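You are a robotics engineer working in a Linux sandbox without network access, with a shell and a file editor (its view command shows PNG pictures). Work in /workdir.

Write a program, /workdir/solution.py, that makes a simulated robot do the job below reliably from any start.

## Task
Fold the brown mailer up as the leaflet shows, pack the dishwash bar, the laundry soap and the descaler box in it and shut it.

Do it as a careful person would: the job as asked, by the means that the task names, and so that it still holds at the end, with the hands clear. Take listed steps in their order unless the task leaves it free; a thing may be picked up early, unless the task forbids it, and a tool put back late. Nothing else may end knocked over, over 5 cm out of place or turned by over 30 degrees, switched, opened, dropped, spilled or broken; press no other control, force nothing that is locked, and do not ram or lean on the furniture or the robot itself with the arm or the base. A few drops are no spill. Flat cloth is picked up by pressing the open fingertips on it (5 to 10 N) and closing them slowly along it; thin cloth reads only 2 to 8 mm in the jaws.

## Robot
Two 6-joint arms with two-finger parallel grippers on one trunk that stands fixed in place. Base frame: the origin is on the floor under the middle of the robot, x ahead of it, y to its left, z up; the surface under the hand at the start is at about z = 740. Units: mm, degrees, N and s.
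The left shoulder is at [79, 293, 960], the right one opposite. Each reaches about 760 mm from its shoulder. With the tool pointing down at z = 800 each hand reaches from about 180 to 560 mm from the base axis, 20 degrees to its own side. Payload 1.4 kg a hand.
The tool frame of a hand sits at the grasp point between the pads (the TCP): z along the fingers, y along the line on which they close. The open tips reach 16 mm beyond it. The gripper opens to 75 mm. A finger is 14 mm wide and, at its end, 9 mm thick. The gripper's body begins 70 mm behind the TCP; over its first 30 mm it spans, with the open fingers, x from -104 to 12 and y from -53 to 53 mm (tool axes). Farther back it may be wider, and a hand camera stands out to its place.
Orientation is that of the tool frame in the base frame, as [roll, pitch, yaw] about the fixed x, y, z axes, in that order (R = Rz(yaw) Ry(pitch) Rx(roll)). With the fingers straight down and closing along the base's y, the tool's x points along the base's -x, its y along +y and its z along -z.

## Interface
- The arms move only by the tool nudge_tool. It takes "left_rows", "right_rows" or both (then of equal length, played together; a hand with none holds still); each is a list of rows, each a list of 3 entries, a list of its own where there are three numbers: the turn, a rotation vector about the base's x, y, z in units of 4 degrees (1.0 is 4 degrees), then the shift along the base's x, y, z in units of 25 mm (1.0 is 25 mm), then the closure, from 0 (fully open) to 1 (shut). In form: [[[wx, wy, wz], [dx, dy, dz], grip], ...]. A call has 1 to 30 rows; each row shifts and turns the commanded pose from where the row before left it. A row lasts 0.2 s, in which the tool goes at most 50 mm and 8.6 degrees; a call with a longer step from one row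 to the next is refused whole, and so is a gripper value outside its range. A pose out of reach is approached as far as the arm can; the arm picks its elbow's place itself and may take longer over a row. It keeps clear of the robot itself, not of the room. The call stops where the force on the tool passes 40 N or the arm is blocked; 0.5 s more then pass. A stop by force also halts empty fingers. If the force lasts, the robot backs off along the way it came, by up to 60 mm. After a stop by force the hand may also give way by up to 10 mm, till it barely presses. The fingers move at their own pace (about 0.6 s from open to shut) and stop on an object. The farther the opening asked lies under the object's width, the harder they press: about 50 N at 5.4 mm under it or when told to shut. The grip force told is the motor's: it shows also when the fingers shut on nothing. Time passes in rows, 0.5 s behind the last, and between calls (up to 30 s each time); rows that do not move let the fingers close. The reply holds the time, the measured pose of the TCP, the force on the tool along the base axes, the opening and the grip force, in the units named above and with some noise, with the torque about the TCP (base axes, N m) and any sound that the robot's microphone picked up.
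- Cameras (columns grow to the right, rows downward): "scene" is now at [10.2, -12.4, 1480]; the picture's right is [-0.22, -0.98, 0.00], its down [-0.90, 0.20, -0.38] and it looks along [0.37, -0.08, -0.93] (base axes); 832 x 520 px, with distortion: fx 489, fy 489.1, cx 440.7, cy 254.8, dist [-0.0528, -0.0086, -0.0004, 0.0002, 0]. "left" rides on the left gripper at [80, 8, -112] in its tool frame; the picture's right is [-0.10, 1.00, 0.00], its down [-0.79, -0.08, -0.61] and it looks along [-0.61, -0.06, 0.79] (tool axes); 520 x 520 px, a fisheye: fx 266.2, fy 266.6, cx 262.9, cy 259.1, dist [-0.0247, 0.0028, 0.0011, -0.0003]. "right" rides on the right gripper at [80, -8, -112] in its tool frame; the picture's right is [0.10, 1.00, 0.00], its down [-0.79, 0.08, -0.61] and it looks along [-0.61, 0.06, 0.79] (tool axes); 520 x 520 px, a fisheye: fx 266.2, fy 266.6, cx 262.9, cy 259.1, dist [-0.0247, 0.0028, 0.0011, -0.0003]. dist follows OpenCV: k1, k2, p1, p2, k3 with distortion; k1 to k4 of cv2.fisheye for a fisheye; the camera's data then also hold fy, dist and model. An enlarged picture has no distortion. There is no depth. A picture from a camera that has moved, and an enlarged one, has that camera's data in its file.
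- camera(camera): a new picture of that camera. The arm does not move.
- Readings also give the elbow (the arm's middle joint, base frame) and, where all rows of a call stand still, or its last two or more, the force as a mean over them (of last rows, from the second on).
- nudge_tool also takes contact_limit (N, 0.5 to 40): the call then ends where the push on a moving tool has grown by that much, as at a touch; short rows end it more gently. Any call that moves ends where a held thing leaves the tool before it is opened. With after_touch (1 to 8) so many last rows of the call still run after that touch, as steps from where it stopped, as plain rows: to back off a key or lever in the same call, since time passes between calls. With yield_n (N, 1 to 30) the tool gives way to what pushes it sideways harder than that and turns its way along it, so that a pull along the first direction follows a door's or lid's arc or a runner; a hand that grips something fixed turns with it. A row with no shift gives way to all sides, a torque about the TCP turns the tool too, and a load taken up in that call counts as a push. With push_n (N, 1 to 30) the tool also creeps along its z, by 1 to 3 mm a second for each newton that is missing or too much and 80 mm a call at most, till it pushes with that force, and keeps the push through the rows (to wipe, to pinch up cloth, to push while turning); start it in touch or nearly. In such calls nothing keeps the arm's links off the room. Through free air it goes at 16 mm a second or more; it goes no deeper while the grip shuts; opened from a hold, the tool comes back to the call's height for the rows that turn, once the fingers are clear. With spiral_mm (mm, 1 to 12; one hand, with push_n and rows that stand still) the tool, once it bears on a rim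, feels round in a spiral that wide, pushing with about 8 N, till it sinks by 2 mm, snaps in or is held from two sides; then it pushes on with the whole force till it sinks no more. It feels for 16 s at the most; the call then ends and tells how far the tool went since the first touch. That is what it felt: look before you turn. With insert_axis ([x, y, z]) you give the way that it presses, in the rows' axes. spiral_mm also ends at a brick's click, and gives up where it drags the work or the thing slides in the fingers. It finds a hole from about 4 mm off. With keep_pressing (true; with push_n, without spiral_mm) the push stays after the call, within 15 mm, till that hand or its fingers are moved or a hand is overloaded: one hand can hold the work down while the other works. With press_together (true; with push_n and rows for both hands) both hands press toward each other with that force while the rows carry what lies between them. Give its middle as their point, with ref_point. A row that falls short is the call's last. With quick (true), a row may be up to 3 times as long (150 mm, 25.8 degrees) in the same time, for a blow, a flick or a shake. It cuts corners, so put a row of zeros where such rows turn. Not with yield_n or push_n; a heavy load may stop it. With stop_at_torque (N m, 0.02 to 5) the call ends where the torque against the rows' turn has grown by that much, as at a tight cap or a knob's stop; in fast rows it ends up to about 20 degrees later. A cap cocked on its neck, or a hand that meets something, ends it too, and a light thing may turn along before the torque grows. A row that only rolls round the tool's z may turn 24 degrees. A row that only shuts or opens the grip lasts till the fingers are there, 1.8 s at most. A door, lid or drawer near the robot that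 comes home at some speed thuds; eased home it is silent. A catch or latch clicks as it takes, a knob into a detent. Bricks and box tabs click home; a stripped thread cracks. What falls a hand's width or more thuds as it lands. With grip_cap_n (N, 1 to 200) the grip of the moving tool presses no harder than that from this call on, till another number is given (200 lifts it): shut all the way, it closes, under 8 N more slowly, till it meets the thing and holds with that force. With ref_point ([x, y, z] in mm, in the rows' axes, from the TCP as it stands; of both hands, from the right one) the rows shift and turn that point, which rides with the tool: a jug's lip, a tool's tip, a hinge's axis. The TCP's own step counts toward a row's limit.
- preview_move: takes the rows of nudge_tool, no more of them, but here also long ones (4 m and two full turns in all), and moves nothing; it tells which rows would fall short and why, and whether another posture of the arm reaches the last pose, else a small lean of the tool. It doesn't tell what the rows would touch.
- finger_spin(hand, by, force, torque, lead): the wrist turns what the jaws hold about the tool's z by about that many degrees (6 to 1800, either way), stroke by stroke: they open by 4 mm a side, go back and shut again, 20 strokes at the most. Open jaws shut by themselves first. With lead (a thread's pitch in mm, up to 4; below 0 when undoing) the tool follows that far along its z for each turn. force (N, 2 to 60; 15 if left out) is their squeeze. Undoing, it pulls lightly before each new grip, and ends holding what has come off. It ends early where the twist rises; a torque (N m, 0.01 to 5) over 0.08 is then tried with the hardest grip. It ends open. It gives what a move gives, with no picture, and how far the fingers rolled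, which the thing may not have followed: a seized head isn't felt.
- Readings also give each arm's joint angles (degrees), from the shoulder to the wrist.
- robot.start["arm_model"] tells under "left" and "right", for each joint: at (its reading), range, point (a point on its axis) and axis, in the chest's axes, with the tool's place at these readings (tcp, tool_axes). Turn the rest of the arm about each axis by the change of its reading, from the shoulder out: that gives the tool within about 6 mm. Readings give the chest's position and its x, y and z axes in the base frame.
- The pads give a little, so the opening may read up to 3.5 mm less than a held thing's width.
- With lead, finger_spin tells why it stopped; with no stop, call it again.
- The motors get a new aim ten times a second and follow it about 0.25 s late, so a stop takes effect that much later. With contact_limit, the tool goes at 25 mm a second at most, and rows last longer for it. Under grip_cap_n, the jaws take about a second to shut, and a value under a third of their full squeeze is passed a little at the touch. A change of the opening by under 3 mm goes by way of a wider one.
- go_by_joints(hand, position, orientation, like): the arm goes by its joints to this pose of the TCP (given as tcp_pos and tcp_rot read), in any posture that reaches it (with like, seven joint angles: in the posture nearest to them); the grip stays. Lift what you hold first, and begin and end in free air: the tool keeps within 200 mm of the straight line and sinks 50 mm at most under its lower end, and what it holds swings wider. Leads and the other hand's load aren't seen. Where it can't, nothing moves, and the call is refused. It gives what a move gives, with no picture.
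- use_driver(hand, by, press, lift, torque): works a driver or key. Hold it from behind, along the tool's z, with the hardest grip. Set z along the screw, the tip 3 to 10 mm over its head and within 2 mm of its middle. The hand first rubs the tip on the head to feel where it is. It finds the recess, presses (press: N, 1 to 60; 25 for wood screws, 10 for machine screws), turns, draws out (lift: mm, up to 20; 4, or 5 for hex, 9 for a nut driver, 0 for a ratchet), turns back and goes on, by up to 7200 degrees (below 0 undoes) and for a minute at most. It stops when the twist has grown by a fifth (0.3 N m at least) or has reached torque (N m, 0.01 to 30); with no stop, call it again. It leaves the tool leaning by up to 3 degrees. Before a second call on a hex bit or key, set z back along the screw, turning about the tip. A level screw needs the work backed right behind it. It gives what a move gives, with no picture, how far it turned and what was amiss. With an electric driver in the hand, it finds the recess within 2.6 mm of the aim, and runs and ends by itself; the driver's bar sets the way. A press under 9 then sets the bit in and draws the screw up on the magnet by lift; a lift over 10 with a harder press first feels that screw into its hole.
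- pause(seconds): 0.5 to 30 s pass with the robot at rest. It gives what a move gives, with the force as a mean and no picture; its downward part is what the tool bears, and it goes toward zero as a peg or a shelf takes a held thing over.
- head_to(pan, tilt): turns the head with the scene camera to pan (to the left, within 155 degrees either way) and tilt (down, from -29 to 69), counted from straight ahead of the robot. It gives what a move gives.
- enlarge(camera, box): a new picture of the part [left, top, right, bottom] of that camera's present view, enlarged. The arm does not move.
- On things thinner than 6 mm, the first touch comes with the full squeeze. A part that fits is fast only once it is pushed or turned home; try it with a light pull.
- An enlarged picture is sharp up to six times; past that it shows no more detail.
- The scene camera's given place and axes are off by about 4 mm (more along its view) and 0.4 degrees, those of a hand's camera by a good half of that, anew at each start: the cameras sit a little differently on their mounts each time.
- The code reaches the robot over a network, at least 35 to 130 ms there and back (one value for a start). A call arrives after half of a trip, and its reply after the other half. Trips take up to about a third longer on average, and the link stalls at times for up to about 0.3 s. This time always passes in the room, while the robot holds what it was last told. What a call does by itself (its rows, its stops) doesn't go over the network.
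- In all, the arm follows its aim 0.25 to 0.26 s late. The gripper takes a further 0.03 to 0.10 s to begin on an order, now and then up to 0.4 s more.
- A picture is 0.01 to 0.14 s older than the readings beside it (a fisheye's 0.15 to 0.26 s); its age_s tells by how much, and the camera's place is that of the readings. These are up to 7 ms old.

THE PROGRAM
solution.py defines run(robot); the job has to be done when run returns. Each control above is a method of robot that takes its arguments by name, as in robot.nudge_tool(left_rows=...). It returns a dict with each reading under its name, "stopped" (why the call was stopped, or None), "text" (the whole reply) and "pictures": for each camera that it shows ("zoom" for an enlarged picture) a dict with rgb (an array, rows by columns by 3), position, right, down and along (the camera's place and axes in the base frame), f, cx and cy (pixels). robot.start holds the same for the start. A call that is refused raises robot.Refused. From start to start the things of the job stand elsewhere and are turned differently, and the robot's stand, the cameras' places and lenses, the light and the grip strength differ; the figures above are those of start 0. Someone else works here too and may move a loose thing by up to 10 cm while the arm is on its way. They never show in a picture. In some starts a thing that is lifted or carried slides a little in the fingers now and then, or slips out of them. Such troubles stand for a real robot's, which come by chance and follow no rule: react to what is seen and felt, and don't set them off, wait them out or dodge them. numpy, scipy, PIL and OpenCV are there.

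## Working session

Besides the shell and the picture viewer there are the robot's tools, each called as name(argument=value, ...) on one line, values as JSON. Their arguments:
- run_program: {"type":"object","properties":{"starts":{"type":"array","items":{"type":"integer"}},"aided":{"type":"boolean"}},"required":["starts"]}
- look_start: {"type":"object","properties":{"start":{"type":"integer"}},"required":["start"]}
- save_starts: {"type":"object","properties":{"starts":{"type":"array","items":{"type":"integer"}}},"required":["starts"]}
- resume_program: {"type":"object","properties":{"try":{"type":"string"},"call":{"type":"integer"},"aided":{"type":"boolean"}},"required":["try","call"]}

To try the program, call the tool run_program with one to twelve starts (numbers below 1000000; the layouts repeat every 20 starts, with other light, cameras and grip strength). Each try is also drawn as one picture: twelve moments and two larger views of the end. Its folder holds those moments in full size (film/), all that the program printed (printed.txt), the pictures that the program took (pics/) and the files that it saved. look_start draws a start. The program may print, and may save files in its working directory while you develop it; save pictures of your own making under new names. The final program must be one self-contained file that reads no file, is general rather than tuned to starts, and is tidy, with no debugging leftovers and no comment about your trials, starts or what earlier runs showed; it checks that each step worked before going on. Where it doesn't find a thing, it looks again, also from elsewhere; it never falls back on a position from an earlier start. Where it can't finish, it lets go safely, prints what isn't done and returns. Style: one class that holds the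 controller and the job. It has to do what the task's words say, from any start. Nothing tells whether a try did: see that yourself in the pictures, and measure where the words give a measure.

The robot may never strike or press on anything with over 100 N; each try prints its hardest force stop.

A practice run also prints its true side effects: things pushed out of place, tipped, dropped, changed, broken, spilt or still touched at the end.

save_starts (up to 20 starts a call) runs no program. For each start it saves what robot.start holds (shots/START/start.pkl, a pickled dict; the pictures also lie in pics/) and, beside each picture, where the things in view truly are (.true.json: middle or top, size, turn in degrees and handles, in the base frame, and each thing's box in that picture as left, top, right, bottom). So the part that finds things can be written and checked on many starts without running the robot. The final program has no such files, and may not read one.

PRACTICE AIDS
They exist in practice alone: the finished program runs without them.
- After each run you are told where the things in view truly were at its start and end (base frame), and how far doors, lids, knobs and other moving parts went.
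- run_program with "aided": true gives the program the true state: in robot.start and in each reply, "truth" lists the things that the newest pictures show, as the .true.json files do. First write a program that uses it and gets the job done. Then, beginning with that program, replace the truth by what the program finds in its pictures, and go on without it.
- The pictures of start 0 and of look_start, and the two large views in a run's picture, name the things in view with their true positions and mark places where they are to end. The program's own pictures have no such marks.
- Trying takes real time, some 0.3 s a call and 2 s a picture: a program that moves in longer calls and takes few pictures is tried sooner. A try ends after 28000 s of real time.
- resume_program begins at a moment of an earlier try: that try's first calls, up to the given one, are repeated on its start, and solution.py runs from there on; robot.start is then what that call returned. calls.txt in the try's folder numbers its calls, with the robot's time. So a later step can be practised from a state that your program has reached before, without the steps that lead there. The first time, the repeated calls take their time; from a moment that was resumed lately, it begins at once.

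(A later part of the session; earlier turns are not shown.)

View /workdir/tmp/m.png

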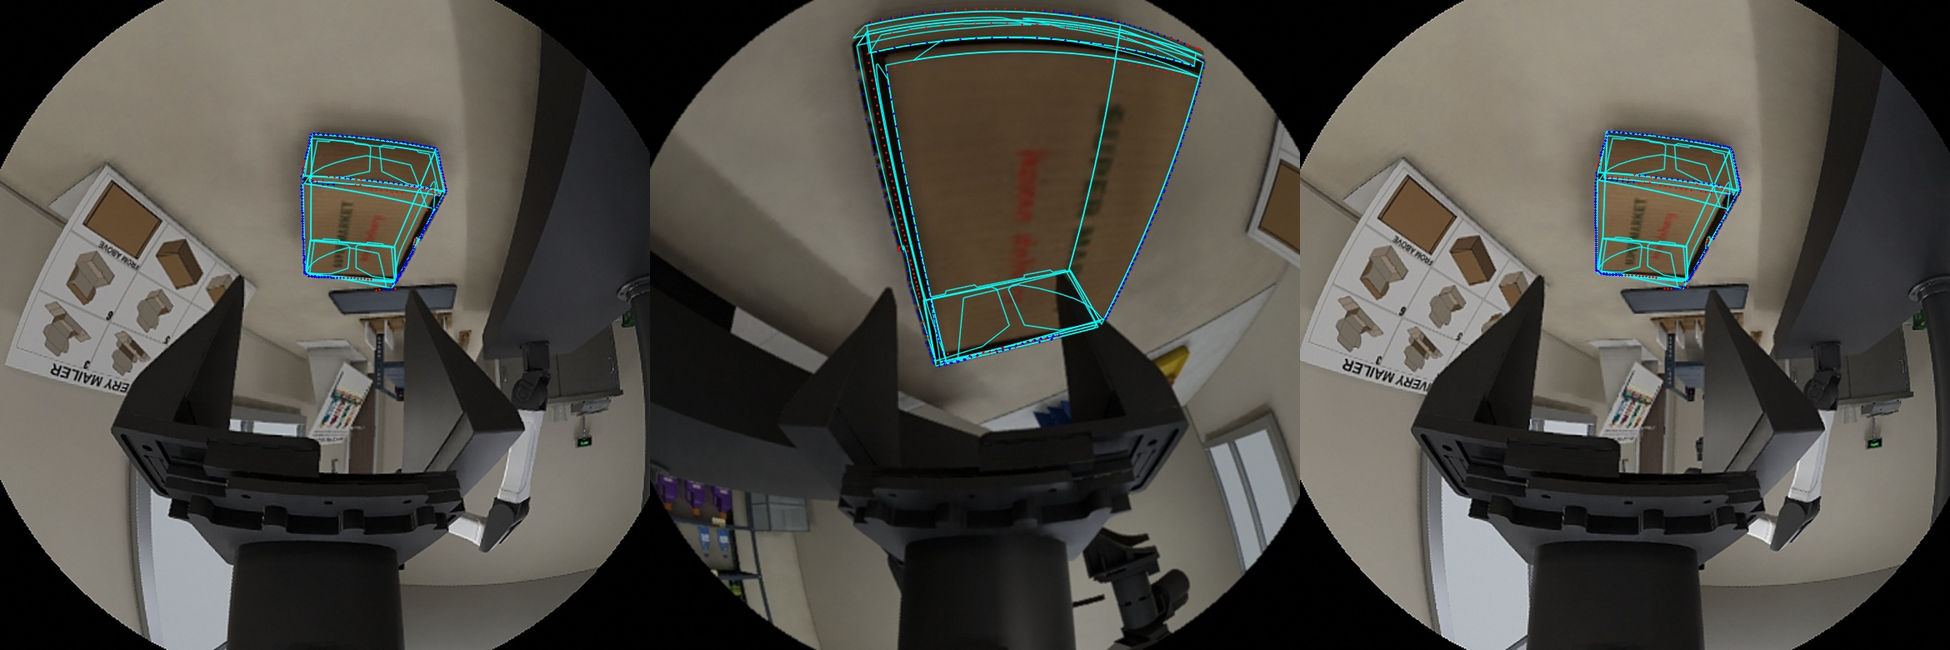

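```bash
cd /workdir; wc -l src/*.py; cat src/a_geom.py
```

```text
  408 src/a_geom.py
  382 src/b_ctrl.py
  536 src/c_job.py
  302 src/d_pack.py
   87 src/dev.py
   63 src/e_main.py
 1778 total
"""Folds a roll-end mailer, packs three products in it and shuts it.

Lengths are in mm and angles in degrees. The mailer's frame has its origin on the table under
the middle of the floor panel, x to the right, y toward the lid and z up.
"""
import re
from collections import namedtuple
from functools import partial

import cv2
import numpy as np
from scipy.ndimage import map_coordinates
from scipy.spatial.transform import Rotation

HANDS = ("left", "right")
SIDE = {"left": -1, "right": 1}
OTHER = {"left": "right", "right": "left"}
TABLE_Z = 740.0
CREASING_PLACE = (315.0, -58.0)               # x and yaw of the blank while its wings and back wall are folded
WORK_PLACE = (368.0, -98.0)                   # x and yaw at which the hands reach the front wall and the sides
PACKING_PLACE = (355.0, -65.0, -112.0)        # x, y and yaw of the box while it is packed and shut
TIP = np.array([0.0, 0.0, 16.0])             # end of the fingers in the tool frame
TIP_CORNER = np.array([6.5, 0.0, 14.0])      # the corner of it that the hand's camera sees
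JOINTS = [0, 1, 3, 4, 5, 6]                  # the entries of a joint reading that move
STIFFNESS = np.array([340, 400, 400, 14, 14, 13.0])   # of the joints, N m / rad
UP = np.array([0.0, 0.0, 1.0])
SLOTS = (56, -64)                            # how far right and left a product is lowered into the box
FINGER_ROOM = 13.0                           # the gap that a finger needs between two products
# Each product's length and width, and the colour channel that rules its pack.
PRODUCTS = {"dishwash bar": (75, 48, 1), "laundry soap": (80, 45, 2), "descaler box": (70, 50, 0)}
RULING = ((1, 1.9, 1.9), (1.2, 1, 1.55), (1.75, 1.15, 1))   # by how much it exceeds red, green and blue

# A point on a hand's way. Without a grip the fingers keep theirs; the force is what the tips exert.
Way = namedtuple("Way", "tips axes grip force", defaults=(None, None))


def turn(axis, degrees):
    """Rotation matrix about an axis."""
    x, y, z = np.asarray(axis, float) / np.linalg.norm(axis)
    k = np.array([[0, -z, y], [z, 0, -x], [-y, x, 0]])
    a = np.radians(degrees)
    return np.eye(3) + np.sin(a) * k + (1 - np.cos(a)) * k @ k


def turn_vector(matrix):
    """Rotation vector of a matrix, in degrees."""
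    return Rotation.from_matrix(matrix).as_rotvec(degrees=True)


def turn_by(vector):
    return Rotation.from_rotvec(vector, degrees=True).as_matrix()


def heading(degrees):
    a = np.radians(degrees)
    return np.array([np.cos(a), np.sin(a), 0.0])


def attitude(spin=0.0, lean=0.0, toward=90.0):
    """Tool axes: fingers down, the camera toward -y turned by spin, the tips leading by lean."""
    return (turn(heading(toward - 90), lean) @ turn(UP, spin + 90) @ np.diag([-1.0, 1, -1]))


def pad_way(point, axes, facing, opening, force=None):
    """The Way that puts the tip of the pad that faces a direction at a point."""
    across = axes[:, 1] * np.sign(axes[:, 1] @ facing)
    return Way(point + across * opening / 2, axes, 1 - opening / 75, force)


def swing(out, up, degrees):
    """The direction of a flap that is folded so far from out toward up, and that of its motion."""
    cos, sin, _ = heading(degrees)
    return cos * out + sin * up, cos * up - sin * out


def blank_panels():
    """The die cut: name -> (parent, point on the crease, outward direction, outline)."""
    corner = [(70 + 22 * np.cos(a), 292.5 + 22 * np.sin(a)) for a in np.linspace(0, np.pi / 2, 5)]
    panels = {
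        "floor": (None, None, None, [(-108.2, -66.5), (108.2, -66.5), (108.2, 66.5), (-108.2, 66.5)]),
        "front": ("floor", (0, -66.5), (0, -1),
                  [(-105, -66.5), (-105, -128.8), (-11, -128.8), (-7.8, -121), (0, -117.8),
                   (7.8, -121), (11, -128.8), (105, -128.8), (105, -66.5)]),
        "back": ("floor", (0, 66.5), (0, 1), [(-105, 66.5), (105, 66.5), (105, 129.5), (-105, 129.5)]),
        "lid": ("back", (0, 129.5), (0, 1), [(-97, 129.5), (97, 129.5), (97, 258.5), (-97, 258.5)]),
        "tuck": ("lid", (0, 258.5), (0, 1),
                 [(92, 258.5)] + corner + [(-x, y) for x, y in corner[::-1]] + [(-92, 258.5)]),
    }
    ear = [(105, 69.5), (163, 69.5), (167, 73), (167, 110.5), (142, 123.5), (105, 127)]
    wing = [(97, 250), (150, 232), (150, 185), (141, 169), (132, 156), (123, 145), (115, 138),
            (107, 133.5), (97, 131)]
    inner = [(177.8, 63.5), (238.5, 60.5), (238.5, 48), (241.5, 47), (241.5, 22), (238.5, 21)]
    for hand, s in SIDE.items():
        for name, parent, crease, outline in (
                ("back ear", "back", 105, ear),
                ("front ear", "front", 105, [(x, -y) for x, y in ear]),
                ("wing", "lid", 97, wing),
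                ("outer", "floor", 108.2, [(108.2, -67.5), (171.3, -67.5), (171.3, 67.5), (108.2, 67.5)]),
                ("top", f"{hand} outer", 171.3, [(171.3, -63.5), (177.8, -63.5), (177.8, 63.5), (171.3, 63.5)]),
                ("inner", f"{hand} top", 177.8, inner + [(x, -y) for x, y in inner[::-1]])):
            panels[f"{hand} {name}"] = (parent, (s * crease, 0), (s, 0), [(s * x, y) for x, y in outline])
    return panels


def rim_of(outline, step=5.0):
    """An outline as a fine polygon, with sample points on it and their anticlockwise tangents."""
    a = np.c_[np.array(outline, float), np.zeros(len(outline))]
    b = np.roll(a, -1, 0)
    sense = np.sign(np.cross(a, b)[:, 2].sum())
    polygon, points, tangents = [], [], []
    for p, q in zip(a, b):
        length = np.linalg.norm(q - p)
        n = max(1, round(length / step))
        polygon += [p + (q - p) * k / n for k in range(n)]
        if length > 7:
            points += [p + (q - p) * (k + 0.5) / n for k in range(n)]
            tangents += [sense * (q - p) / length] * n
    return np.array(polygon), np.array(points).reshape(-1, 3), np.array(tangents).reshape(-1, 3)


PANELS = blank_panels()
RIMS = {name: rim_of(panel[3]) for name, panel in PANELS.items()}
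DIE = np.full((700, 700), -1.0)              # the number of the panel at each mm of the flat die cut
for number, (rim, _, _) in enumerate(RIMS.values()):
    cv2.fillPoly(DIE, [np.round(rim[:, :2] + 350).astype(np.int32)], number)


def panel_at(points):
    u, v = np.clip(np.nan_to_num(points[:, :2]) + 350.5, 0, 699).astype(int).T
    return DIE[v, u]


def panel_frames(angles):
    """For each panel, the turn and shift from the flat die cut into the mailer's frame."""
    frames = {"floor": (np.eye(3), 1.5 * UP)}
    for name, (parent, crease, out, _) in list(PANELS.items())[1:]:
        fold = turn([out[1], -out[0], 0], angles.get(name, 0.0))
        crease = np.array([*crease, 0.0])
        axes, origin = frames[parent]
        frames[name] = (axes @ fold, origin + axes @ (crease - fold @ crease))
    return frames


def hinge(name, at, angles):
    """A point on a panel's crease, that far along it, the panel's direction when flat, and its inside."""
    parent, crease, out, _ = PANELS[name]
    axes, origin = panel_frames(angles)[parent]
    return axes @ (np.array([*crease, 0.0]) + at * np.abs([out[1], out[0], 0])) + origin, axes @ [*out, 0], axes[:, 2]


def hangs_on(name, ancestor):
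    return name is not None and (name == ancestor or hangs_on(PANELS[name][0], ancestor))


def project(view, points):
    """Pixels of points that are given in the base frame."""
    x, y, z = np.moveaxis((np.asarray(points) - view["position"]) @ view["axes"], -1, 0)
    k = view.get("dist")
    if view.get("model") == "fisheye":
        r = np.hypot(x, y) + 1e-9
        a = np.arctan2(r, z)
        scale = a * (1 + k[0] * a**2 + k[1] * a**4 + k[2] * a**6 + k[3] * a**8) / r
        x, y = x * scale, y * scale
    else:
        x, y = x / z, y / z
        if k is not None:
            r2 = np.minimum(x * x + y * y, 2.0)
            scale = 1 + k[0] * r2 + k[1] * r2**2 + k[4] * r2**3
            x, y = (x * scale + 2 * k[2] * x * y + k[3] * (r2 + 2 * x * x),
                    y * scale + k[2] * (r2 + 2 * y * y) + 2 * k[3] * x * y)
    return np.stack([view["cx"] + view["f"] * x, view["cy"] + view.get("fy", view["f"]) * y], -1)


def rays(view, pixels):
    """Unit directions in the base frame through these pixels."""
    pixels = np.asarray(pixels, float).reshape(-1, 1, 2)
    matrix = np.array([[view["f"], 0, view["cx"]], [0, view.get("fy", view["f"]), view["cy"]], [0, 0, 1]])
    undistort = cv2.fisheye.undistortPoints if view.get("model") == "fisheye" else cv2.undistortPoints
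    xy = undistort(pixels, matrix, np.array(view.get("dist", np.zeros(5)), float))[:, 0]
    d = np.c_[xy, np.ones(len(xy))] @ view["axes"].T
    return d / np.linalg.norm(d, axis=1)[:, None]


def sample(image, pixels):
    return map_coordinates(image, [pixels[..., 1], pixels[..., 0]], order=1, mode="nearest")


def as_view(picture):
    """A picture with its camera's axes as a matrix and the maps in which edges are looked for."""
    view = {k: v for k, v in picture.items() if v is not None}
    view["position"] = np.array(picture["position"], float)
    view["axes"] = Rotation.from_matrix(
        np.array([picture["right"], picture["down"], picture["along"]], float).T).as_matrix()
    smooth = cv2.GaussianBlur(np.asarray(picture["rgb"], np.float32), (0, 0), 0.7) + 4
    view["light"] = smooth.mean(2)
    view["brown"] = np.log(smooth[..., 0] / smooth[..., 2])
    view["red"] = np.log(smooth[..., 0] / smooth[..., 1])
    view["busy"] = cv2.GaussianBlur(np.hypot(*np.gradient(np.log(view["light"]))), (0, 0), 1.2)
    shade = view["light"] / np.percentile(view["light"], 80)
    view["black"] = 1.0 * ((shade < 0.3) & (view["brown"] < 0.5))
    view["grey"] = 1.0 * ((shade < 0.62) & (view["brown"] < 0.17))
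    return view


def card_behind(frames, eye, points):
    """How far behind each point, seen from the eye, the nearest card lies; all in the mailer's frame."""
    nearest = np.full(len(points), np.inf)
    for number, (axes, origin) in enumerate(frames.values()):
        start, ray = (eye - origin) @ axes, (points - eye) @ axes
        share = -start[2] / np.where(np.abs(ray[:, 2]) > 1e-6, ray[:, 2], 1e-6)
        hit = (share > 0) & (panel_at(start + share[:, None] * ray) == number)
        nearest[hit] = np.minimum(nearest, share)[hit]
    return (nearest - 1) * np.linalg.norm(points - eye, axis=1)


def enclosed(name, angles):
    """Whether a panel has gone out of sight, inside a rolled wall or the shut box."""
    if name.endswith("ear"):
        return angles.get(f"{name.split()[0]} inner", 0) > 80
    return name.endswith(("wing", "tuck")) and angles.get("lid", 0) > 82


def visible_edges(view, pose, angles):
    """Points on the edges of the mailer that this view would show.

    Gives their places in the base frame, their outward normals in the picture, their panels, and
    which of them lie on the mailer's outline rather than before more card.
    """
    frames, eye = panel_frames(angles), (view["position"] - pose[1]) @ pose[0]
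    parts = []
    for name, (axes, origin) in frames.items():
        if enclosed(name, angles):
            continue
        parent, crease, out, _ = PANELS[name]
        _, rim, along = RIMS[name]
        folded = (np.abs((rim[:, :2] - crease) @ out) < 0.1) & (abs(angles.get(name, 0)) > 40) if parent else False
        parts.append((rim @ axes.T + origin, along @ axes.T, np.tile(axes[:, 2], (len(rim), 1)),
                      [name] * len(rim), np.broadcast_to(folded, len(rim))))
    points, tangents, normals, names, folded = map(np.concatenate, zip(*parts))
    distance = np.linalg.norm(points - eye, axis=1)[:, None]
    out = np.cross(tangents, points - eye) / distance
    slant = np.linalg.norm(out, axis=1)[:, None] + 1e-9
    out *= np.sign((out * np.cross(tangents, normals)).sum(1))[:, None] / slant
    outer = points + 1.5 * normals * np.sign((out * normals).sum(1))[:, None]
    behind = np.min([card_behind(frames, eye, outer + out * pixels * distance / view["f"]) for pixels in (3, 6)], 0)
    free = np.isinf(behind)
    shown = (free | (behind > 14) | folded) & (card_behind(frames, eye, points) > -5) & (slant[:, 0] > 0.3)
    points = np.where(free[:, None], outer, points) @ pose[0].T + pose[1]
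    pixels = project(view, points)
    along = project(view, points + tangents @ pose[0].T) - pixels
    across = np.c_[along[:, 1], -along[:, 0]] / (np.linalg.norm(along, axis=1)[:, None] + 1e-9)
    across *= np.sign(((project(view, points + out @ pose[0].T) - pixels) * across).sum(1))[:, None]
    shown &= ((pixels > 8) & (pixels < np.array(view["light"].shape[::-1]) - 9)).all(1)
    return points[shown], across[shown], names[shown], free[shown]


def inner_edges(view, pixels, normals, reach):
    """How far along each normal an edge with card on both sides lies, and whether one does within reach."""
    steps = np.arange(-reach - 5, reach + 5.1, 0.5)
    line = pixels[:, None] + normals[:, None] * steps[None, :, None]
    along = np.c_[normals[:, 1], -normals[:, 0]][:, None]
    busy = sum(sample(view["busy"], line + shift * along) for shift in (-2.5, 0, 2.5)) / 3
    card = sample(view["brown"], line) > 0.7 * np.median(sample(view["brown"], pixels))
    at = np.arange(10, len(steps) - 10)
    ridge = busy[:, at] - np.maximum(busy[:, at - 8], busy[:, at + 8])
    ridge = np.where(card[:, at - 10] & card[:, at + 10] & (busy[:, at] >= np.maximum(busy[:, at - 1], busy[:, at + 1])), ridge, 0)
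    best = (np.minimum(ridge, 0.05) * (1 - 0.3 * np.abs(steps[at]) / reach)).argmax(1)
    return steps[at[best]], ridge[np.arange(len(line)), best] > 0.014


def card_edges(view, pixels, normals, reach):
    """How far along each normal the card ends, and whether it does so within reach."""
    steps = np.arange(-reach - 4, reach + 4.1, 0.5)
    line = pixels[:, None] + normals[:, None] * steps[None, :, None]
    brown, red, light, black = (sample(view[key], line) for key in ("brown", "red", "light", "black"))
    total = np.c_[np.zeros(len(line)), np.cumsum(brown, 1)]
    at = np.arange(8, len(steps) - 8)
    drop = (total[:, at] - total[:, at - 6] - total[:, at + 7] + total[:, at + 1]) / 6
    plain = (light[:, at + 6] > 0.4 * light[:, at - 6]) & (black[:, at - 6] + black[:, at + 6] < 0.5)
    drop = np.where(plain & (brown[:, at + 6] > -0.15) & (red[:, at - 6] < 0.8 * brown[:, at - 6]), drop, 0)
    best = (np.minimum(drop, 0.5) * (1 - 0.3 * np.abs(steps[at]) / reach)).argmax(1)
    row, column = np.arange(len(line))[:, None], at[best][:, None]
    inside = brown[row, column - np.arange(5, 8)].mean(1, keepdims=True)
    outside = brown[row, column + np.arange(5, 8)].mean(1, keepdims=True)
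    share = np.clip((brown[row, column + np.arange(-4, 5)] - outside) / np.maximum(inside - outside, 0.05), 0, 1)
    least = np.clip(0.24 * inside[:, 0], 0.075, 0.13)
    return steps[at[best]] + (share.sum(1) - 4.5) / 2, drop[row[:, 0], best] > least


def fit_outline(view, pose, angles, pivot, spread, loose, reaches):
    """Fits the mailer's outline to a view.

    The unknowns are a shift and a turn about the pivot, with the prior covariance spread, and
    the creases in loose (name -> standard deviation).
    """
    prior = np.diag(np.r_[np.zeros(6), [1 / s**2 for s in loose.values()]])
    prior[:6, :6] = np.linalg.inv(spread)
    x = np.zeros(len(prior))
    fit = {"found": 0, "share": 0.0}
    for reach in reaches:
        rotation = turn_by(x[3:6])
        now = (rotation @ pose[0], rotation @ (pose[1] - pivot) + pivot + x[:3])
        bent = {**angles, **{name: angles.get(name, 0) + a for name, a in zip(loose, x[6:])}}
        points, normals, names, free = visible_edges(view, now, bent)
        pixels = project(view, points)
        lit = sum(sample(view[key], pixels + off * normals) for key, off in (("black", 4), ("black", -4), ("grey", -4))) < 0.5
        if lit.sum() < 12:
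            return {"found": 0, "share": 0.0}
        offset, seen = np.where(free, card_edges(view, pixels, normals, reach), inner_edges(view, pixels, normals, reach))
        tolerance = np.where(free, 1, 1.7)
        slope = np.stack([((project(view, points + 0.1 * e) - pixels) * normals).sum(1) * 10 for e in np.eye(3)], 1)
        columns = [slope, np.radians(np.cross(points - pivot - x[:3], slope))]
        frames = panel_frames(bent)
        for name in loose:
            _, crease, out, _ = PANELS[name]
            axes, origin = now[0] @ frames[name][0], now[0] @ frames[name][1] + now[1]
            sweep = np.cross(axes @ [out[1], -out[0], 0], points - origin - axes @ [*crease, 0])
            moved = np.isin(names, [n for n in PANELS if hangs_on(n, name)])
            columns.append(np.radians((sweep * slope).sum(1) * moved)[:, None])
        jacobian, step = np.hstack(columns), np.zeros(len(x))
        for k in range(1, 7):
            miss = jacobian @ step - offset
            weight = 0.25 * seen / tolerance**2 / (1 + (miss / np.maximum(0.8 * tolerance, reach * 0.62**k))**2)**2
            information = jacobian.T @ (jacobian * weight[:, None]) + prior
            step -= np.linalg.solve(information, jacobian.T @ (weight * miss) + prior @ (x + step))
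        x += step
        good = (seen > 0) & (np.abs(jacobian @ step - offset) < 1.5 * tolerance)
        fit = {"pose": now, "angles": bent, "change": x[:6], "spread": np.linalg.inv(information)[:6, :6],
               "found": int(good.sum()), "share": np.average(good, weights=lit * np.where(free, 1, 0.25)),
               "names": names, "good": good, "lit": lit, "pixels": pixels + normals * offset[:, None]}
    return fit


def search_outline(view, pose, angles, span, twist):
    """The place on the table, within span and twist of a pose, that suits a view best."""
    points, normals, _, free = visible_edges(view, pose, angles)
    points, normals = points[free], normals[free]
    rim = (points - pose[1]) @ pose[0]
    ahead = rays(view, project(view, points) + 8 * normals) - rays(view, project(view, points))
    ahead = ahead / np.linalg.norm(ahead, axis=1)[:, None] @ pose[0]
    keep = slice(None, None, max(1, len(rim) // 120))
    rim, ahead = rim[keep], ahead[keep]
    usable = (view["light"] > 0.3 * np.percentile(view["light"], 80)) & (view["brown"] > 0) & (view["red"] < 0.6)
    brown = cv2.GaussianBlur(np.clip(view["brown"], 0, 1.2), (0, 0), 1.5)
    size = np.array(brown.shape[::-1])

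    def at(image, places):
        u, v = np.moveaxis(np.clip(np.round(project(view, places)).astype(int), 0, size - 1), -1, 0)
        return image[v, u]

    best = pose
    for step, margin in ((16, 14), (5, 6)):
        grid = np.arange(-span, span + 1, step)
        shifts = np.array([(x, y, 0) for x in grid for y in grid])[:, None] + best[1]
        trials = []
        for angle in np.arange(-twist, twist + 0.1, step / 4):
            axes = turn(UP, angle) @ best[0]
            inside, outside = (shifts + (rim + s * margin * ahead) @ axes.T for s in (-1, 1))
            drop = np.clip(at(brown, inside) - at(brown, outside), -0.25, 0.25)
            score = (drop * (at(usable, inside) & at(usable, outside))).mean(1)
            trials.append((score.max(), axes, shifts[score.argmax(), 0]))
        best = max(trials, key=lambda trial: trial[0])[1:]
        span, twist = 15, 5
    return best


def fingertip_pixel(view, place, direction):
    """The pixel of the dark fingertip that is expected at a place, or None."""
    centre = project(view, place)
    along = project(view, place + direction) - centre
    along /= np.linalg.norm(along)
    across = np.array([-along[1], along[0]])
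    scale = view["f"] / np.linalg.norm(place - view["position"])
    steps = np.arange(-10, 10, 0.1) * scale
    patch = sample(np.asarray(view["rgb"], np.float32).max(2),
                   centre + steps[:, None, None] * along + steps[None, :, None] * across)
    dark, bright = np.percentile(patch[:15], 8), np.median(patch[-40:])
    count, labels = cv2.connectedComponents((patch < (dark + bright) / 2).astype(np.uint8))
    if count < 2 or bright < 1.8 * dark or not labels[0].any():
        return None
    finger = labels == np.bincount(labels[0][labels[0] > 0]).argmax()
    end = np.flatnonzero(finger.sum(1) >= 6).max()
    columns = np.nonzero(finger[max(end - 10, 0):end + 1])[1]
    if end > len(steps) - 10 or np.ptp(columns) > 45:
        return None
    return centre + steps[end] * along + steps[columns].mean() * across


def find_product(view, name, centre, span, height=TABLE_Z + 12):
    """A product's middle and the heading of its long side, looked for within span of a place."""
    length, width, channel = PRODUCTS[name]
    steps = np.arange(-span, span + 1.0)
    x, y = np.meshgrid(centre[0] + steps, centre[1] + steps)
    pixels = project(view, np.stack([x, y, np.full_like(x, height)], -1)).astype(np.float32)
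    top = cv2.remap(np.asarray(view["rgb"]), pixels[..., 0], pixels[..., 1], cv2.INTER_LINEAR)
    top = cv2.GaussianBlur(top.astype(np.float32), (0, 0), 1.0) + 4
    mask = (top[..., [channel]] >= top * RULING[channel]).all(2).astype(np.uint8)
    mask = cv2.morphologyEx(mask, cv2.MORPH_OPEN, np.ones((3, 3)))
    mask = cv2.morphologyEx(mask, cv2.MORPH_CLOSE, cv2.getStructuringElement(cv2.MORPH_ELLIPSE, (27, 27)))
    best, least = None, 22.0
    for contour in cv2.findContours(mask, cv2.RETR_EXTERNAL, cv2.CHAIN_APPROX_SIMPLE)[0]:
        (u, v), (a, b), angle = cv2.minAreaRect(contour)
        miss = np.hypot(max(a, b) - length - 2, min(a, b) - width - 2)
        if miss < least and cv2.contourArea(cv2.convexHull(contour)) > 0.8 * a * b:
            best, least = (np.array([centre[0] + u - span, centre[1] + v - span, height]), angle + 90 * (a < b)), miss
    return best
```

```bash
cd /workdir; cat src/b_ctrl.py
```

```text
class MailerPacker:
    """Controller and job.

    One Kalman filter holds the joint offsets of both arms, the scene camera's error and the
    mailer's place. Each hand works in the mailer's frame as its own camera saw that last.
    """

    SLOT = {"left": slice(0, 6), "right": slice(6, 12), "scene": slice(12, 18), "mailer": slice(18, 21)}

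    def __init__(self, robot):
        self.robot = robot
        self.reading = robot.start
        self.chest = np.array(robot.start["chest position"], float)
        self.state = np.zeros(21)
        self.covariance = np.diag(np.array([2.0] * 12 + [4, 4, 6, 0.4, 0.4, 0.4] + [50, 50, 20])**2)
        self.angles, self.settled = {}, set()
        self.products, self.carried = {}, None
        self.clicks = 0
        self.aim = {hand: self.read_pose(hand) for hand in HANDS}
        self.grip = {hand: 0.0 for hand in HANDS}
        self.frame, self.mount = {}, {}
        self.tip_shift = {hand: np.zeros(3) for hand in HANDS}
        for hand in HANDS:
            view, (axes, place) = as_view(robot.start["pictures"][hand]), self.aim[hand]
            self.mount[hand] = (axes.T @ view["axes"], axes.T @ (view["position"] - place))

    # Kinematics. A pose is (axes, place); "read" poses are the motors', the others are true.

    def read_pose(self, hand):
        return (Rotation.from_euler("xyz", self.reading[f"{hand}_tcp_rot"], degrees=True).as_matrix(),
                np.array(self.reading[f"{hand}_tcp_pos"], float))

    def forward(self, hand, joints):
        """The tool's pose at these joint angles, and the Jacobian of its tips (per degree)."""
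        model = self.robot.start["arm_model"][hand]
        axes, shift, points, directions = np.eye(3), self.chest, [], []
        for index, angle in zip(JOINTS, joints):
            point, axis = np.array(model["point"][index]), model["axis"][index]
            points.append(axes @ point + shift)
            directions.append(axes @ axis)
            rotation = turn(axis, angle - model["at"][index])
            axes, shift = axes @ rotation, shift + axes @ (point - rotation @ point)
        pose = (axes @ np.array(model["tool_axes"]).T, axes @ model["tcp"] + shift)
        lever = pose[1] + pose[0] @ TIP - np.array(points)
        return pose, np.vstack([np.radians(np.cross(directions, lever)).T, np.array(directions).T])

    def inverse(self, hand, pose, margin=0.0, offsets=0.0):
        """Joint angles for a pose, kept that far inside their ranges, and how far they miss it."""
        low, high = np.array(self.robot.start["arm_model"][hand]["range"], float)[JOINTS].T + offsets
        joints = np.array(self.reading[f"{hand}_joint angles"], float)[JOINTS]
        joints[2] = max(joints[2], 45)
        weight = np.array([1, 1, 1, 3.5, 3.5, 3.5])
        for _ in range(40):
            (axes, place), jacobian = self.forward(hand, joints)
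            miss = weight * np.r_[pose[1] + pose[0] @ TIP - place - axes @ TIP, turn_vector(pose[0] @ axes.T)]
            if np.linalg.norm(miss) < 0.03:
                break
            jacobian = jacobian * weight[:, None]
            step = np.linalg.solve(jacobian.T @ jacobian + 0.01 * np.eye(6), jacobian.T @ miss)
            joints = joints + step * min(1, 30 / np.abs(step).max())
            joints[5] = (joints[5] + 180) % 360 - 180
            joints[:5] = np.clip(joints, low + margin, high - margin)[:5]
        return joints, np.linalg.norm(miss) + max(0, abs(joints[5]) - high[5] + margin)

    def offset_pose(self, hand, pose, sense, force=None):
        """A read pose made true (sense 1), or the aim for a true pose and a force on the tips (-1)."""
        joints, _ = self.inverse(hand, pose)
        (axes, place), jacobian = self.forward(hand, joints)
        joints = joints + sense * self.state[self.SLOT[hand]]
        if force is not None:
            joints += np.degrees(np.degrees(jacobian[:3].T @ force) / 1000 / STIFFNESS)
        (new_axes, new_place), _ = self.forward(hand, joints)
        return Rotation.from_matrix(new_axes @ axes.T @ pose[0]).as_matrix(), pose[1] + new_place - place

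    def mailer_pose(self):
        x, y, yaw = self.state[self.SLOT["mailer"]]
        return turn(UP, yaw), np.array([x, y, TABLE_Z])

    def to_base(self, hand, tips, axes):
        """The tool's pose in the base frame for its tips' place and axes in the mailer's frame."""
        frame_axes, origin = self.frame.get(hand) or self.mailer_pose()
        return frame_axes @ axes, frame_axes @ (np.asarray(tips, float) - axes @ TIP) + origin

    def where(self, hand, pose=None):
        """The place of the fingertips and the tool's axes in the mailer's frame."""
        frame_axes, origin = self.frame.get(hand) or self.mailer_pose()
        axes, place = self.offset_pose(hand, pose or self.read_pose(hand), 1)
        return frame_axes.T @ (place + axes @ TIP - origin), frame_axes.T @ axes

    def aimed(self, hand):
        """Where the fingertips would be in the mailer's frame if nothing held them back."""
        return self.where(hand, self.aim[hand])[0]

    def lag(self, hand):
        return self.where(hand)[0] - self.aimed(hand)

    def reaches(self, hand, tips, axes):
        joints, miss = self.inverse(hand, self.to_base(hand, tips, axes), margin=6, offsets=self.state[self.SLOT[hand]])
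        return miss < 0.5 and joints[2] - self.state[self.SLOT[hand]][2] > 36

    def from_shoulder(self, hand, tips):
        frame_axes, origin = self.frame.get(hand) or self.mailer_pose()
        return tips - frame_axes.T @ (self.robot.start["arm_model"][hand]["point"][0] + self.chest - origin)

    def lean_for(self, hand, ways, along=None):
        """The least lean, away from the shoulder or along a line, with which a hand reaches all these Ways."""
        outward = self.from_shoulder(hand, np.mean([way[0] for way in ways], 0))
        if along is not None:
            outward = along * np.sign(along @ outward)
        for degrees in range(0, 55, 5):
            lean = turn(np.cross(outward, UP), degrees)
            if all(self.reaches(hand, way[0], lean @ way[1]) for way in ways):
                return lean
        raise RuntimeError(f"the {hand} hand does not reach its work")

    def leaning(self, hand, places, axes, along=None):
        return self.lean_for(hand, [(place, axes) for place in places], along) @ axes

    # Motion

    def send(self, poses, step=45.0, restarts=4, moving=None, **options):
        """Plays read poses (hand -> list of (axes, place, grip)) as rows; False if that is stopped.

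        The way is taken up again where the robot halts only because card has slid out of the jaws,
        or because of a jolt on the hand that holds the mailer down.
        """
        rows, stages, moving = {hand: [] for hand in poses}, [], moving or list(poses)
        for index, stage in enumerate(zip(*poses.values())):
            legs = {}
            for hand, (axes, place, grip) in zip(poses, stage):
                legs[hand] = (turn_vector(axes @ self.aim[hand][0].T), place - self.aim[hand][1], self.grip[hand], grip)
                self.aim[hand], self.grip[hand] = (axes, place), grip
            n = max(max(np.linalg.norm(w) / min(8.0, step / 3), np.linalg.norm(d) / step) for w, d, _, _ in legs.values())
            n = max(1, int(np.ceil(n)))
            stages += [index] * n
            for hand, (w, d, old, new) in legs.items():
                rows[hand] += [[(w / 4 / n).tolist(), (d / 25 / n).tolist(), float(old + (new - old) * (k + 1) / n)]
                               for k in range(n)]
        for first in range(0, len(stages), 30):
            self.reading = self.robot.nudge_tool(
                **{f"{hand}_rows": rows[hand][first:first + 30] for hand in rows}, **options)
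            self.clicks += self.reading["text"].count("click")
            if self.reading["stopped"]:
                resting = {hand: [(*self.aim[hand], self.grip[hand])] for hand in HANDS if hand not in poses}
                self.aim = {hand: self.read_pose(hand) for hand in HANDS}
                halt = re.search(r"row (\d+) \((\w+) hand\)", self.reading["stopped"])
                if not (halt and restarts and (halt[2] not in moving or "left the tool" in self.reading["stopped"])):
                    return False
                row = first + int(halt[1]) - 1
                self.grip.update({hand: rows[hand][row][2] for hand in rows})
                ahead = {hand: [(*self.aim[hand], self.grip[hand])] + poses[hand][stages[row]:] for hand in poses}
                stay = {hand: pose * (stages[-1] - stages[row] + 2) for hand, pose in resting.items()}
                return self.send({**ahead, **stay}, min(step, 20), restarts - 1, moving, **options)
            short = [hand for hand in rows if f"{hand} hand out of reach" in self.reading["text"]]
            if short:
                self.aim.update({hand: self.read_pose(hand) for hand in short})
                return False
        return True

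    def move(self, paths, step=45.0, **options):
        """Moves hands together along paths of Way points in the mailer's frame."""
        poses = {}
        for hand, path in paths.items():
            poses[hand], grip = [], self.grip[hand]
            for way in (Way(*point) for point in path):
                grip = grip if way.grip is None else way.grip
                push = None if way.force is None else self.mailer_pose()[0] @ way.force
                poses[hand].append((*self.offset_pose(hand, self.to_base(hand, way.tips, way.axes), -1, push), grip))
        return self.send(poses, step, **options)

    def go(self, hand, *path, **options):
        """Moves one hand, and gives the job up if it does not get through."""
        if not self.move({hand: path}, **options):
            raise RuntimeError(f"the {hand} hand was stopped on its way")

    def go_both(self, paths, **options):
        if not self.move(paths, **options):
            raise RuntimeError("the hands were stopped on their way")

    def follow(self, hand, ways, together=1, step=25, near=9.0, counted=(1, 1, 0)):
        """Moves along Ways, so many at a time, and makes up for what the soft joints fall short."""
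        extra = np.zeros(3)
        for first in range(0, len(ways), together):
            part = ways[first:first + together]
            for _ in range(3):
                self.go(hand, *(way._replace(tips=way.tips + extra) for way in part), step=step)
                miss = (part[-1].tips - self.where(hand)[0]) * counted; self.note('follow %s' % miss.round(), hand)
                extra, part = np.clip(extra + 0.6 * miss, -18, 18), part[-1:]
                if np.linalg.norm(miss) < near:
                    break
            if np.linalg.norm(miss) > max(near, 7):
                raise RuntimeError(f"the {hand} hand is held back")

    def press(self, hand, force, seconds=1.0, direction=-UP):
        """Has the robot push with this force for a while, and works out how far its aim has crept."""
        axis = self.mailer_pose()[0] @ direction / np.linalg.norm(direction)
        rows = [[[0, 0, 0], [0, 0, 0], self.grip[hand]]] * round(5 * seconds)
        self.reading = self.robot.nudge_tool(**{f"{hand}_rows": rows}, push_n=force, insert_axis=axis.tolist())
        if self.reading["stopped"]:
            self.aim = {hand: self.read_pose(hand) for hand in HANDS}
            raise RuntimeError(f"the {hand} hand was stopped while it pressed")
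        joints = self.inverse(hand, self.read_pose(hand))[0]
        along = np.linalg.solve(self.forward(hand, joints)[1], np.r_[axis, 0, 0, 0])
        stiffness = along * STIFFNESS * np.radians(1)**2 * 1000
        creep = (force - stiffness @ (self.inverse(hand, self.aim[hand])[0] - joints)) / (stiffness @ along)
        self.aim[hand] = (self.aim[hand][0], self.aim[hand][1] + creep * axis); self.note('press %.1f'%creep, hand)

    def touch_down(self, hand, place, axes, depth=15.0):
        """Lowers the tips onto the surface expected at a place; gives the height at which they rest."""
        pose = self.to_base(hand, place, axes)
        give = (self.offset_pose(hand, pose, 0, UP)[1] - pose[1])[2]
        step = float(np.clip(14 * give, 1.5, 4.0))
        free = self.reading[f"{hand}_contact_force"][2]
        for aim in np.arange(min(2.5, 5 - 2 * step), -depth, -step):
            self.go(hand, (np.asarray(place) + aim * UP, axes), step=12)
            height = self.where(hand)[0][2]
            if height > place[2] + aim + 2.2 or self.reading[f"{hand}_contact_force"][2] > free + 6:
                return height
        return place[2]

    def rise(self, hand, height):
        """Takes a hand straight up into free air, where it is known to stand at its aim."""
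        tips, axes = self.where(hand)
        if tips[2] < height - 5:
            tips[2] = height
            self.go(hand, (tips, self.leaning(hand, [tips], axes)))
        if np.linalg.norm(self.lag(hand)) > 3:
            self.aim[hand] = self.read_pose(hand)

    def travel(self, hand, tips, axes, grip=None, height=110):
        """Takes a hand to a place over the work, turning it the way that its joints can."""
        self.rise(hand, height)
        here, end = self.where(hand)[0], np.array([*tips[:2], max(tips[2], height)])
        high = self.leaning(hand, [end], axes) if tips[2] < height else axes
        first, last = (self.inverse(hand, pose)[0] for pose in (self.read_pose(hand), self.to_base(hand, end, high)))
        frame_axes = (self.frame.get(hand) or self.mailer_pose())[0]
        turned = [(here + f * (end - here), frame_axes.T @ self.forward(hand, first + f * (last - first))[0][0], grip)
                  for f in (0.33, 0.67) if np.abs(last - first).max() > 50]
        self.go(hand, *turned, (end, high, grip), *([(tips, axes)] if tips[2] < height else []))

    # Sight

    def view_of(self, camera, picture=None):
        """A picture with its camera's true pose, a pivot, and how the filter's state moves it."""
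        view = as_view(picture or self.robot.camera(camera=camera)["pictures"][camera])
        if camera == "scene":
            error = self.state[self.SLOT["scene"]]
            view["position"] = view["position"] + error[:3]
            view["axes"] = turn_by(error[3:]) @ view["axes"]
            view["pivot"], view["jacobian"] = view["position"], np.eye(6)
            return view
        mount_axes, mount_place = self.mount[camera]
        axes = view["axes"] @ mount_axes.T
        view["read"] = (axes, view["position"] - axes @ mount_place)
        axes, place = self.offset_pose(camera, view["read"], 1)
        view["tool"] = (axes, place)
        view["axes"], view["position"] = axes @ mount_axes, place + axes @ (mount_place - self.tip_shift[camera])
        view["pivot"] = place + axes @ TIP
        view["jacobian"] = self.forward(camera, self.inverse(camera, view["read"])[0])[1]
        return view

    def enlarged(self, camera, view, points, border):
        """An enlarged view that takes in these points of the base frame."""
        pixels = project(view, points)
        size = np.array(view["light"].shape[::-1])
        middle = (pixels.min(0) + pixels.max(0)) / 2
        half = size * min(0.5, ((np.ptp(pixels, axis=0) / 2 + border) / size).max())
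        middle = np.clip(middle, half, size - half)
        box = [int(v) for v in (*(middle - half), *(middle + half))]
        return self.robot.enlarge(camera=camera, box=box)["pictures"]["zoom"]

    def absorb(self, camera, view, slack, loose=None, others=()):
        """Fits the mailer to a view and updates the filter.

        Slack is how far it may have slid, loose how far creases may have turned, and others
        lists further sets of crease angles that are taken if they fit clearly better.
        """
        pose = self.mailer_pose()
        covariance = self.covariance.copy()
        covariance[self.SLOT["mailer"], self.SLOT["mailer"]] += np.diag([slack, slack, slack / 3])**2
        effect = np.zeros((6, 21))
        effect[:, self.SLOT[camera]] = -view["jacobian"]
        effect[:, self.SLOT["mailer"]] = np.array(
            [[1, 0, 0, 0, 0, 0], [0, 1, 0, 0, 0, 0], [*np.radians(np.cross(UP, view["pivot"] - pose[1])), *UP]]).T
        own = [0.3] * 3 + [0.05] * 3 if camera == "scene" else [1.8] * 3 + [0.35] * 3
        spread = effect @ covariance @ effect.T + np.diag(own)**2
        loose = {**{name: 2.5 for name, angle in self.angles.items() if angle}, **(loose or {})}
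        loose = {name: deviation for name, deviation in loose.items() if name not in self.settled}
        fits = []
        for other in ({}, *others):
            for reaches in ((12, 8, 5, 3, 3, 3), (36, 26, 18, 12, 8, 5, 3, 3)):
                fit = fit_outline(view, pose, {**self.angles, **other}, view["pivot"], spread, loose, reaches)
                fits.append((fit["found"] * fit["share"] * (0.96 if other else 1), fit))
                if fit["share"] > 0.85:
                    break
        best = max(fits, key=lambda scored: scored[0])[1]
        if best["found"] < 35 or best["share"] < 0.5:
            return None
        gain = covariance @ effect.T @ np.linalg.inv(spread)
        self.state = self.state + gain @ best["change"]
        self.covariance = covariance + gain @ (best["spread"] - spread) @ gain.T
        lid, self.angles, self.frame = self.angles.get("lid", 0.0), best["angles"], {}
        if camera == "scene" and not any("lid" in other for other in others):
            self.angles["lid"] = lid      # its far edge may lie before the leaflet's brown drawings
        if camera != "scene":
            axes, place = self.offset_pose(camera, view["read"], 1)
            rotation = axes @ view["tool"][0].T
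            self.frame[camera] = (rotation @ best["pose"][0], rotation @ (best["pose"][1] - view["tool"][1]) + place)
        return best

    def survey(self, span=130, twist=40):
        """Searches the scene camera's picture for the mailer."""
        view = self.view_of("scene")
        axes, origin = search_outline(view, self.mailer_pose(), self.angles, span, twist)
        before = self.state.copy()
        self.state[self.SLOT["mailer"]] = [*origin[:2], np.degrees(np.arctan2(axes[1, 0], axes[0, 0]))]
        fit = self.absorb("scene", view, 15)
        if fit is None:
            self.state = before
        return view if fit else None

    def inspect(self, *others):
        """Measures all creases with both hands out of the way; others are states that may have come about."""
        self.park(*HANDS)
        loose = {name: 7.0 for angles in (self.angles, *others) for name, angle in angles.items() if angle}
        view = self.view_of("scene")
        for slack, enough in ((15, 0.7), (5, 0.5)):
            axes, origin = self.mailer_pose()
            rim = np.vstack([RIMS[name][0] @ a.T + o for angles in ({}, self.angles)
                             for name, (a, o) in panel_frames(angles).items()])
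            close = self.view_of("scene", self.enlarged("scene", view, rim @ axes.T + origin, 18))
            fit = self.absorb("scene", close, slack, loose, others)
            if fit and fit["share"] > enough:
                return
            self.survey()
        raise RuntimeError("the mailer is not seen as it should be")

    def look(self, hand, slack=4.0, loose=None, others=()):
        """Finds the mailer with a hand's camera, if need be with the scene camera's help.

        False if only the scene camera finds it.
        """
        place = self.mailer_pose()[1]
        fit = self.absorb(hand, self.view_of(hand), slack, loose, others)
        if fit is None:
            if not self.survey():
                raise RuntimeError("the mailer is not seen as it should be")
            fit = self.absorb(hand, self.view_of(hand), 10, loose, others)
        if np.linalg.norm(self.mailer_pose()[1] - place) > 15 + 2.5 * slack:
            raise RuntimeError("the mailer has moved")
        return fit is not None

    def inspect_lid(self):
        """Measures the raised lid from the side, since the scene camera looks along its swing."""
        others = [{"lid": lid, "tuck": tuck} for lid, tuck in ((94, 86), (77, 98), (55, 75), (35, 70), (15, 68), (-5, 68), (-5, 0))]
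        for hand in HANDS[::-1]:
            self.park(OTHER[hand])
            s = SIDE[hand]
            self.travel(hand, np.array([200 * s, 40, 225.0]), attitude(90 * s, 35, 90 + 90 * s), 0.0, 225)
            seen = self.look(hand, 60, {"lid": 8, "tuck": 8}, others)
            self.park(hand)
            if seen:
                return
        raise RuntimeError("the lid is not seen")

    def find_fingertips(self, hand, view):
        """Measures where the open fingertips are in the hand's camera; False if they don't show."""
        axes, place = view["tool"]
        corners = [place + axes @ (TIP_CORNER + [0, y, 0]) for y in (-38, 38)]
        close = as_view(self.enlarged(hand, view, corners, 26))
        axes, place = view["read"]
        pixels = [fingertip_pixel(close, place + axes @ (TIP_CORNER + [0, y, 0]), axes[:, 2]) for y in (-38, 38)]
        if any(pixel is None for pixel in pixels):
            return False
        a, b = rays(close, pixels) @ axes
        middle = (a + b) / np.linalg.norm(a + b)
        shift = self.mount[hand][1] + middle * 38 / np.tan(np.arccos(a @ b) / 2) - TIP_CORNER
        if np.linalg.norm(shift) > 12:
            return False
        self.tip_shift[hand] = shift
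        return True
```

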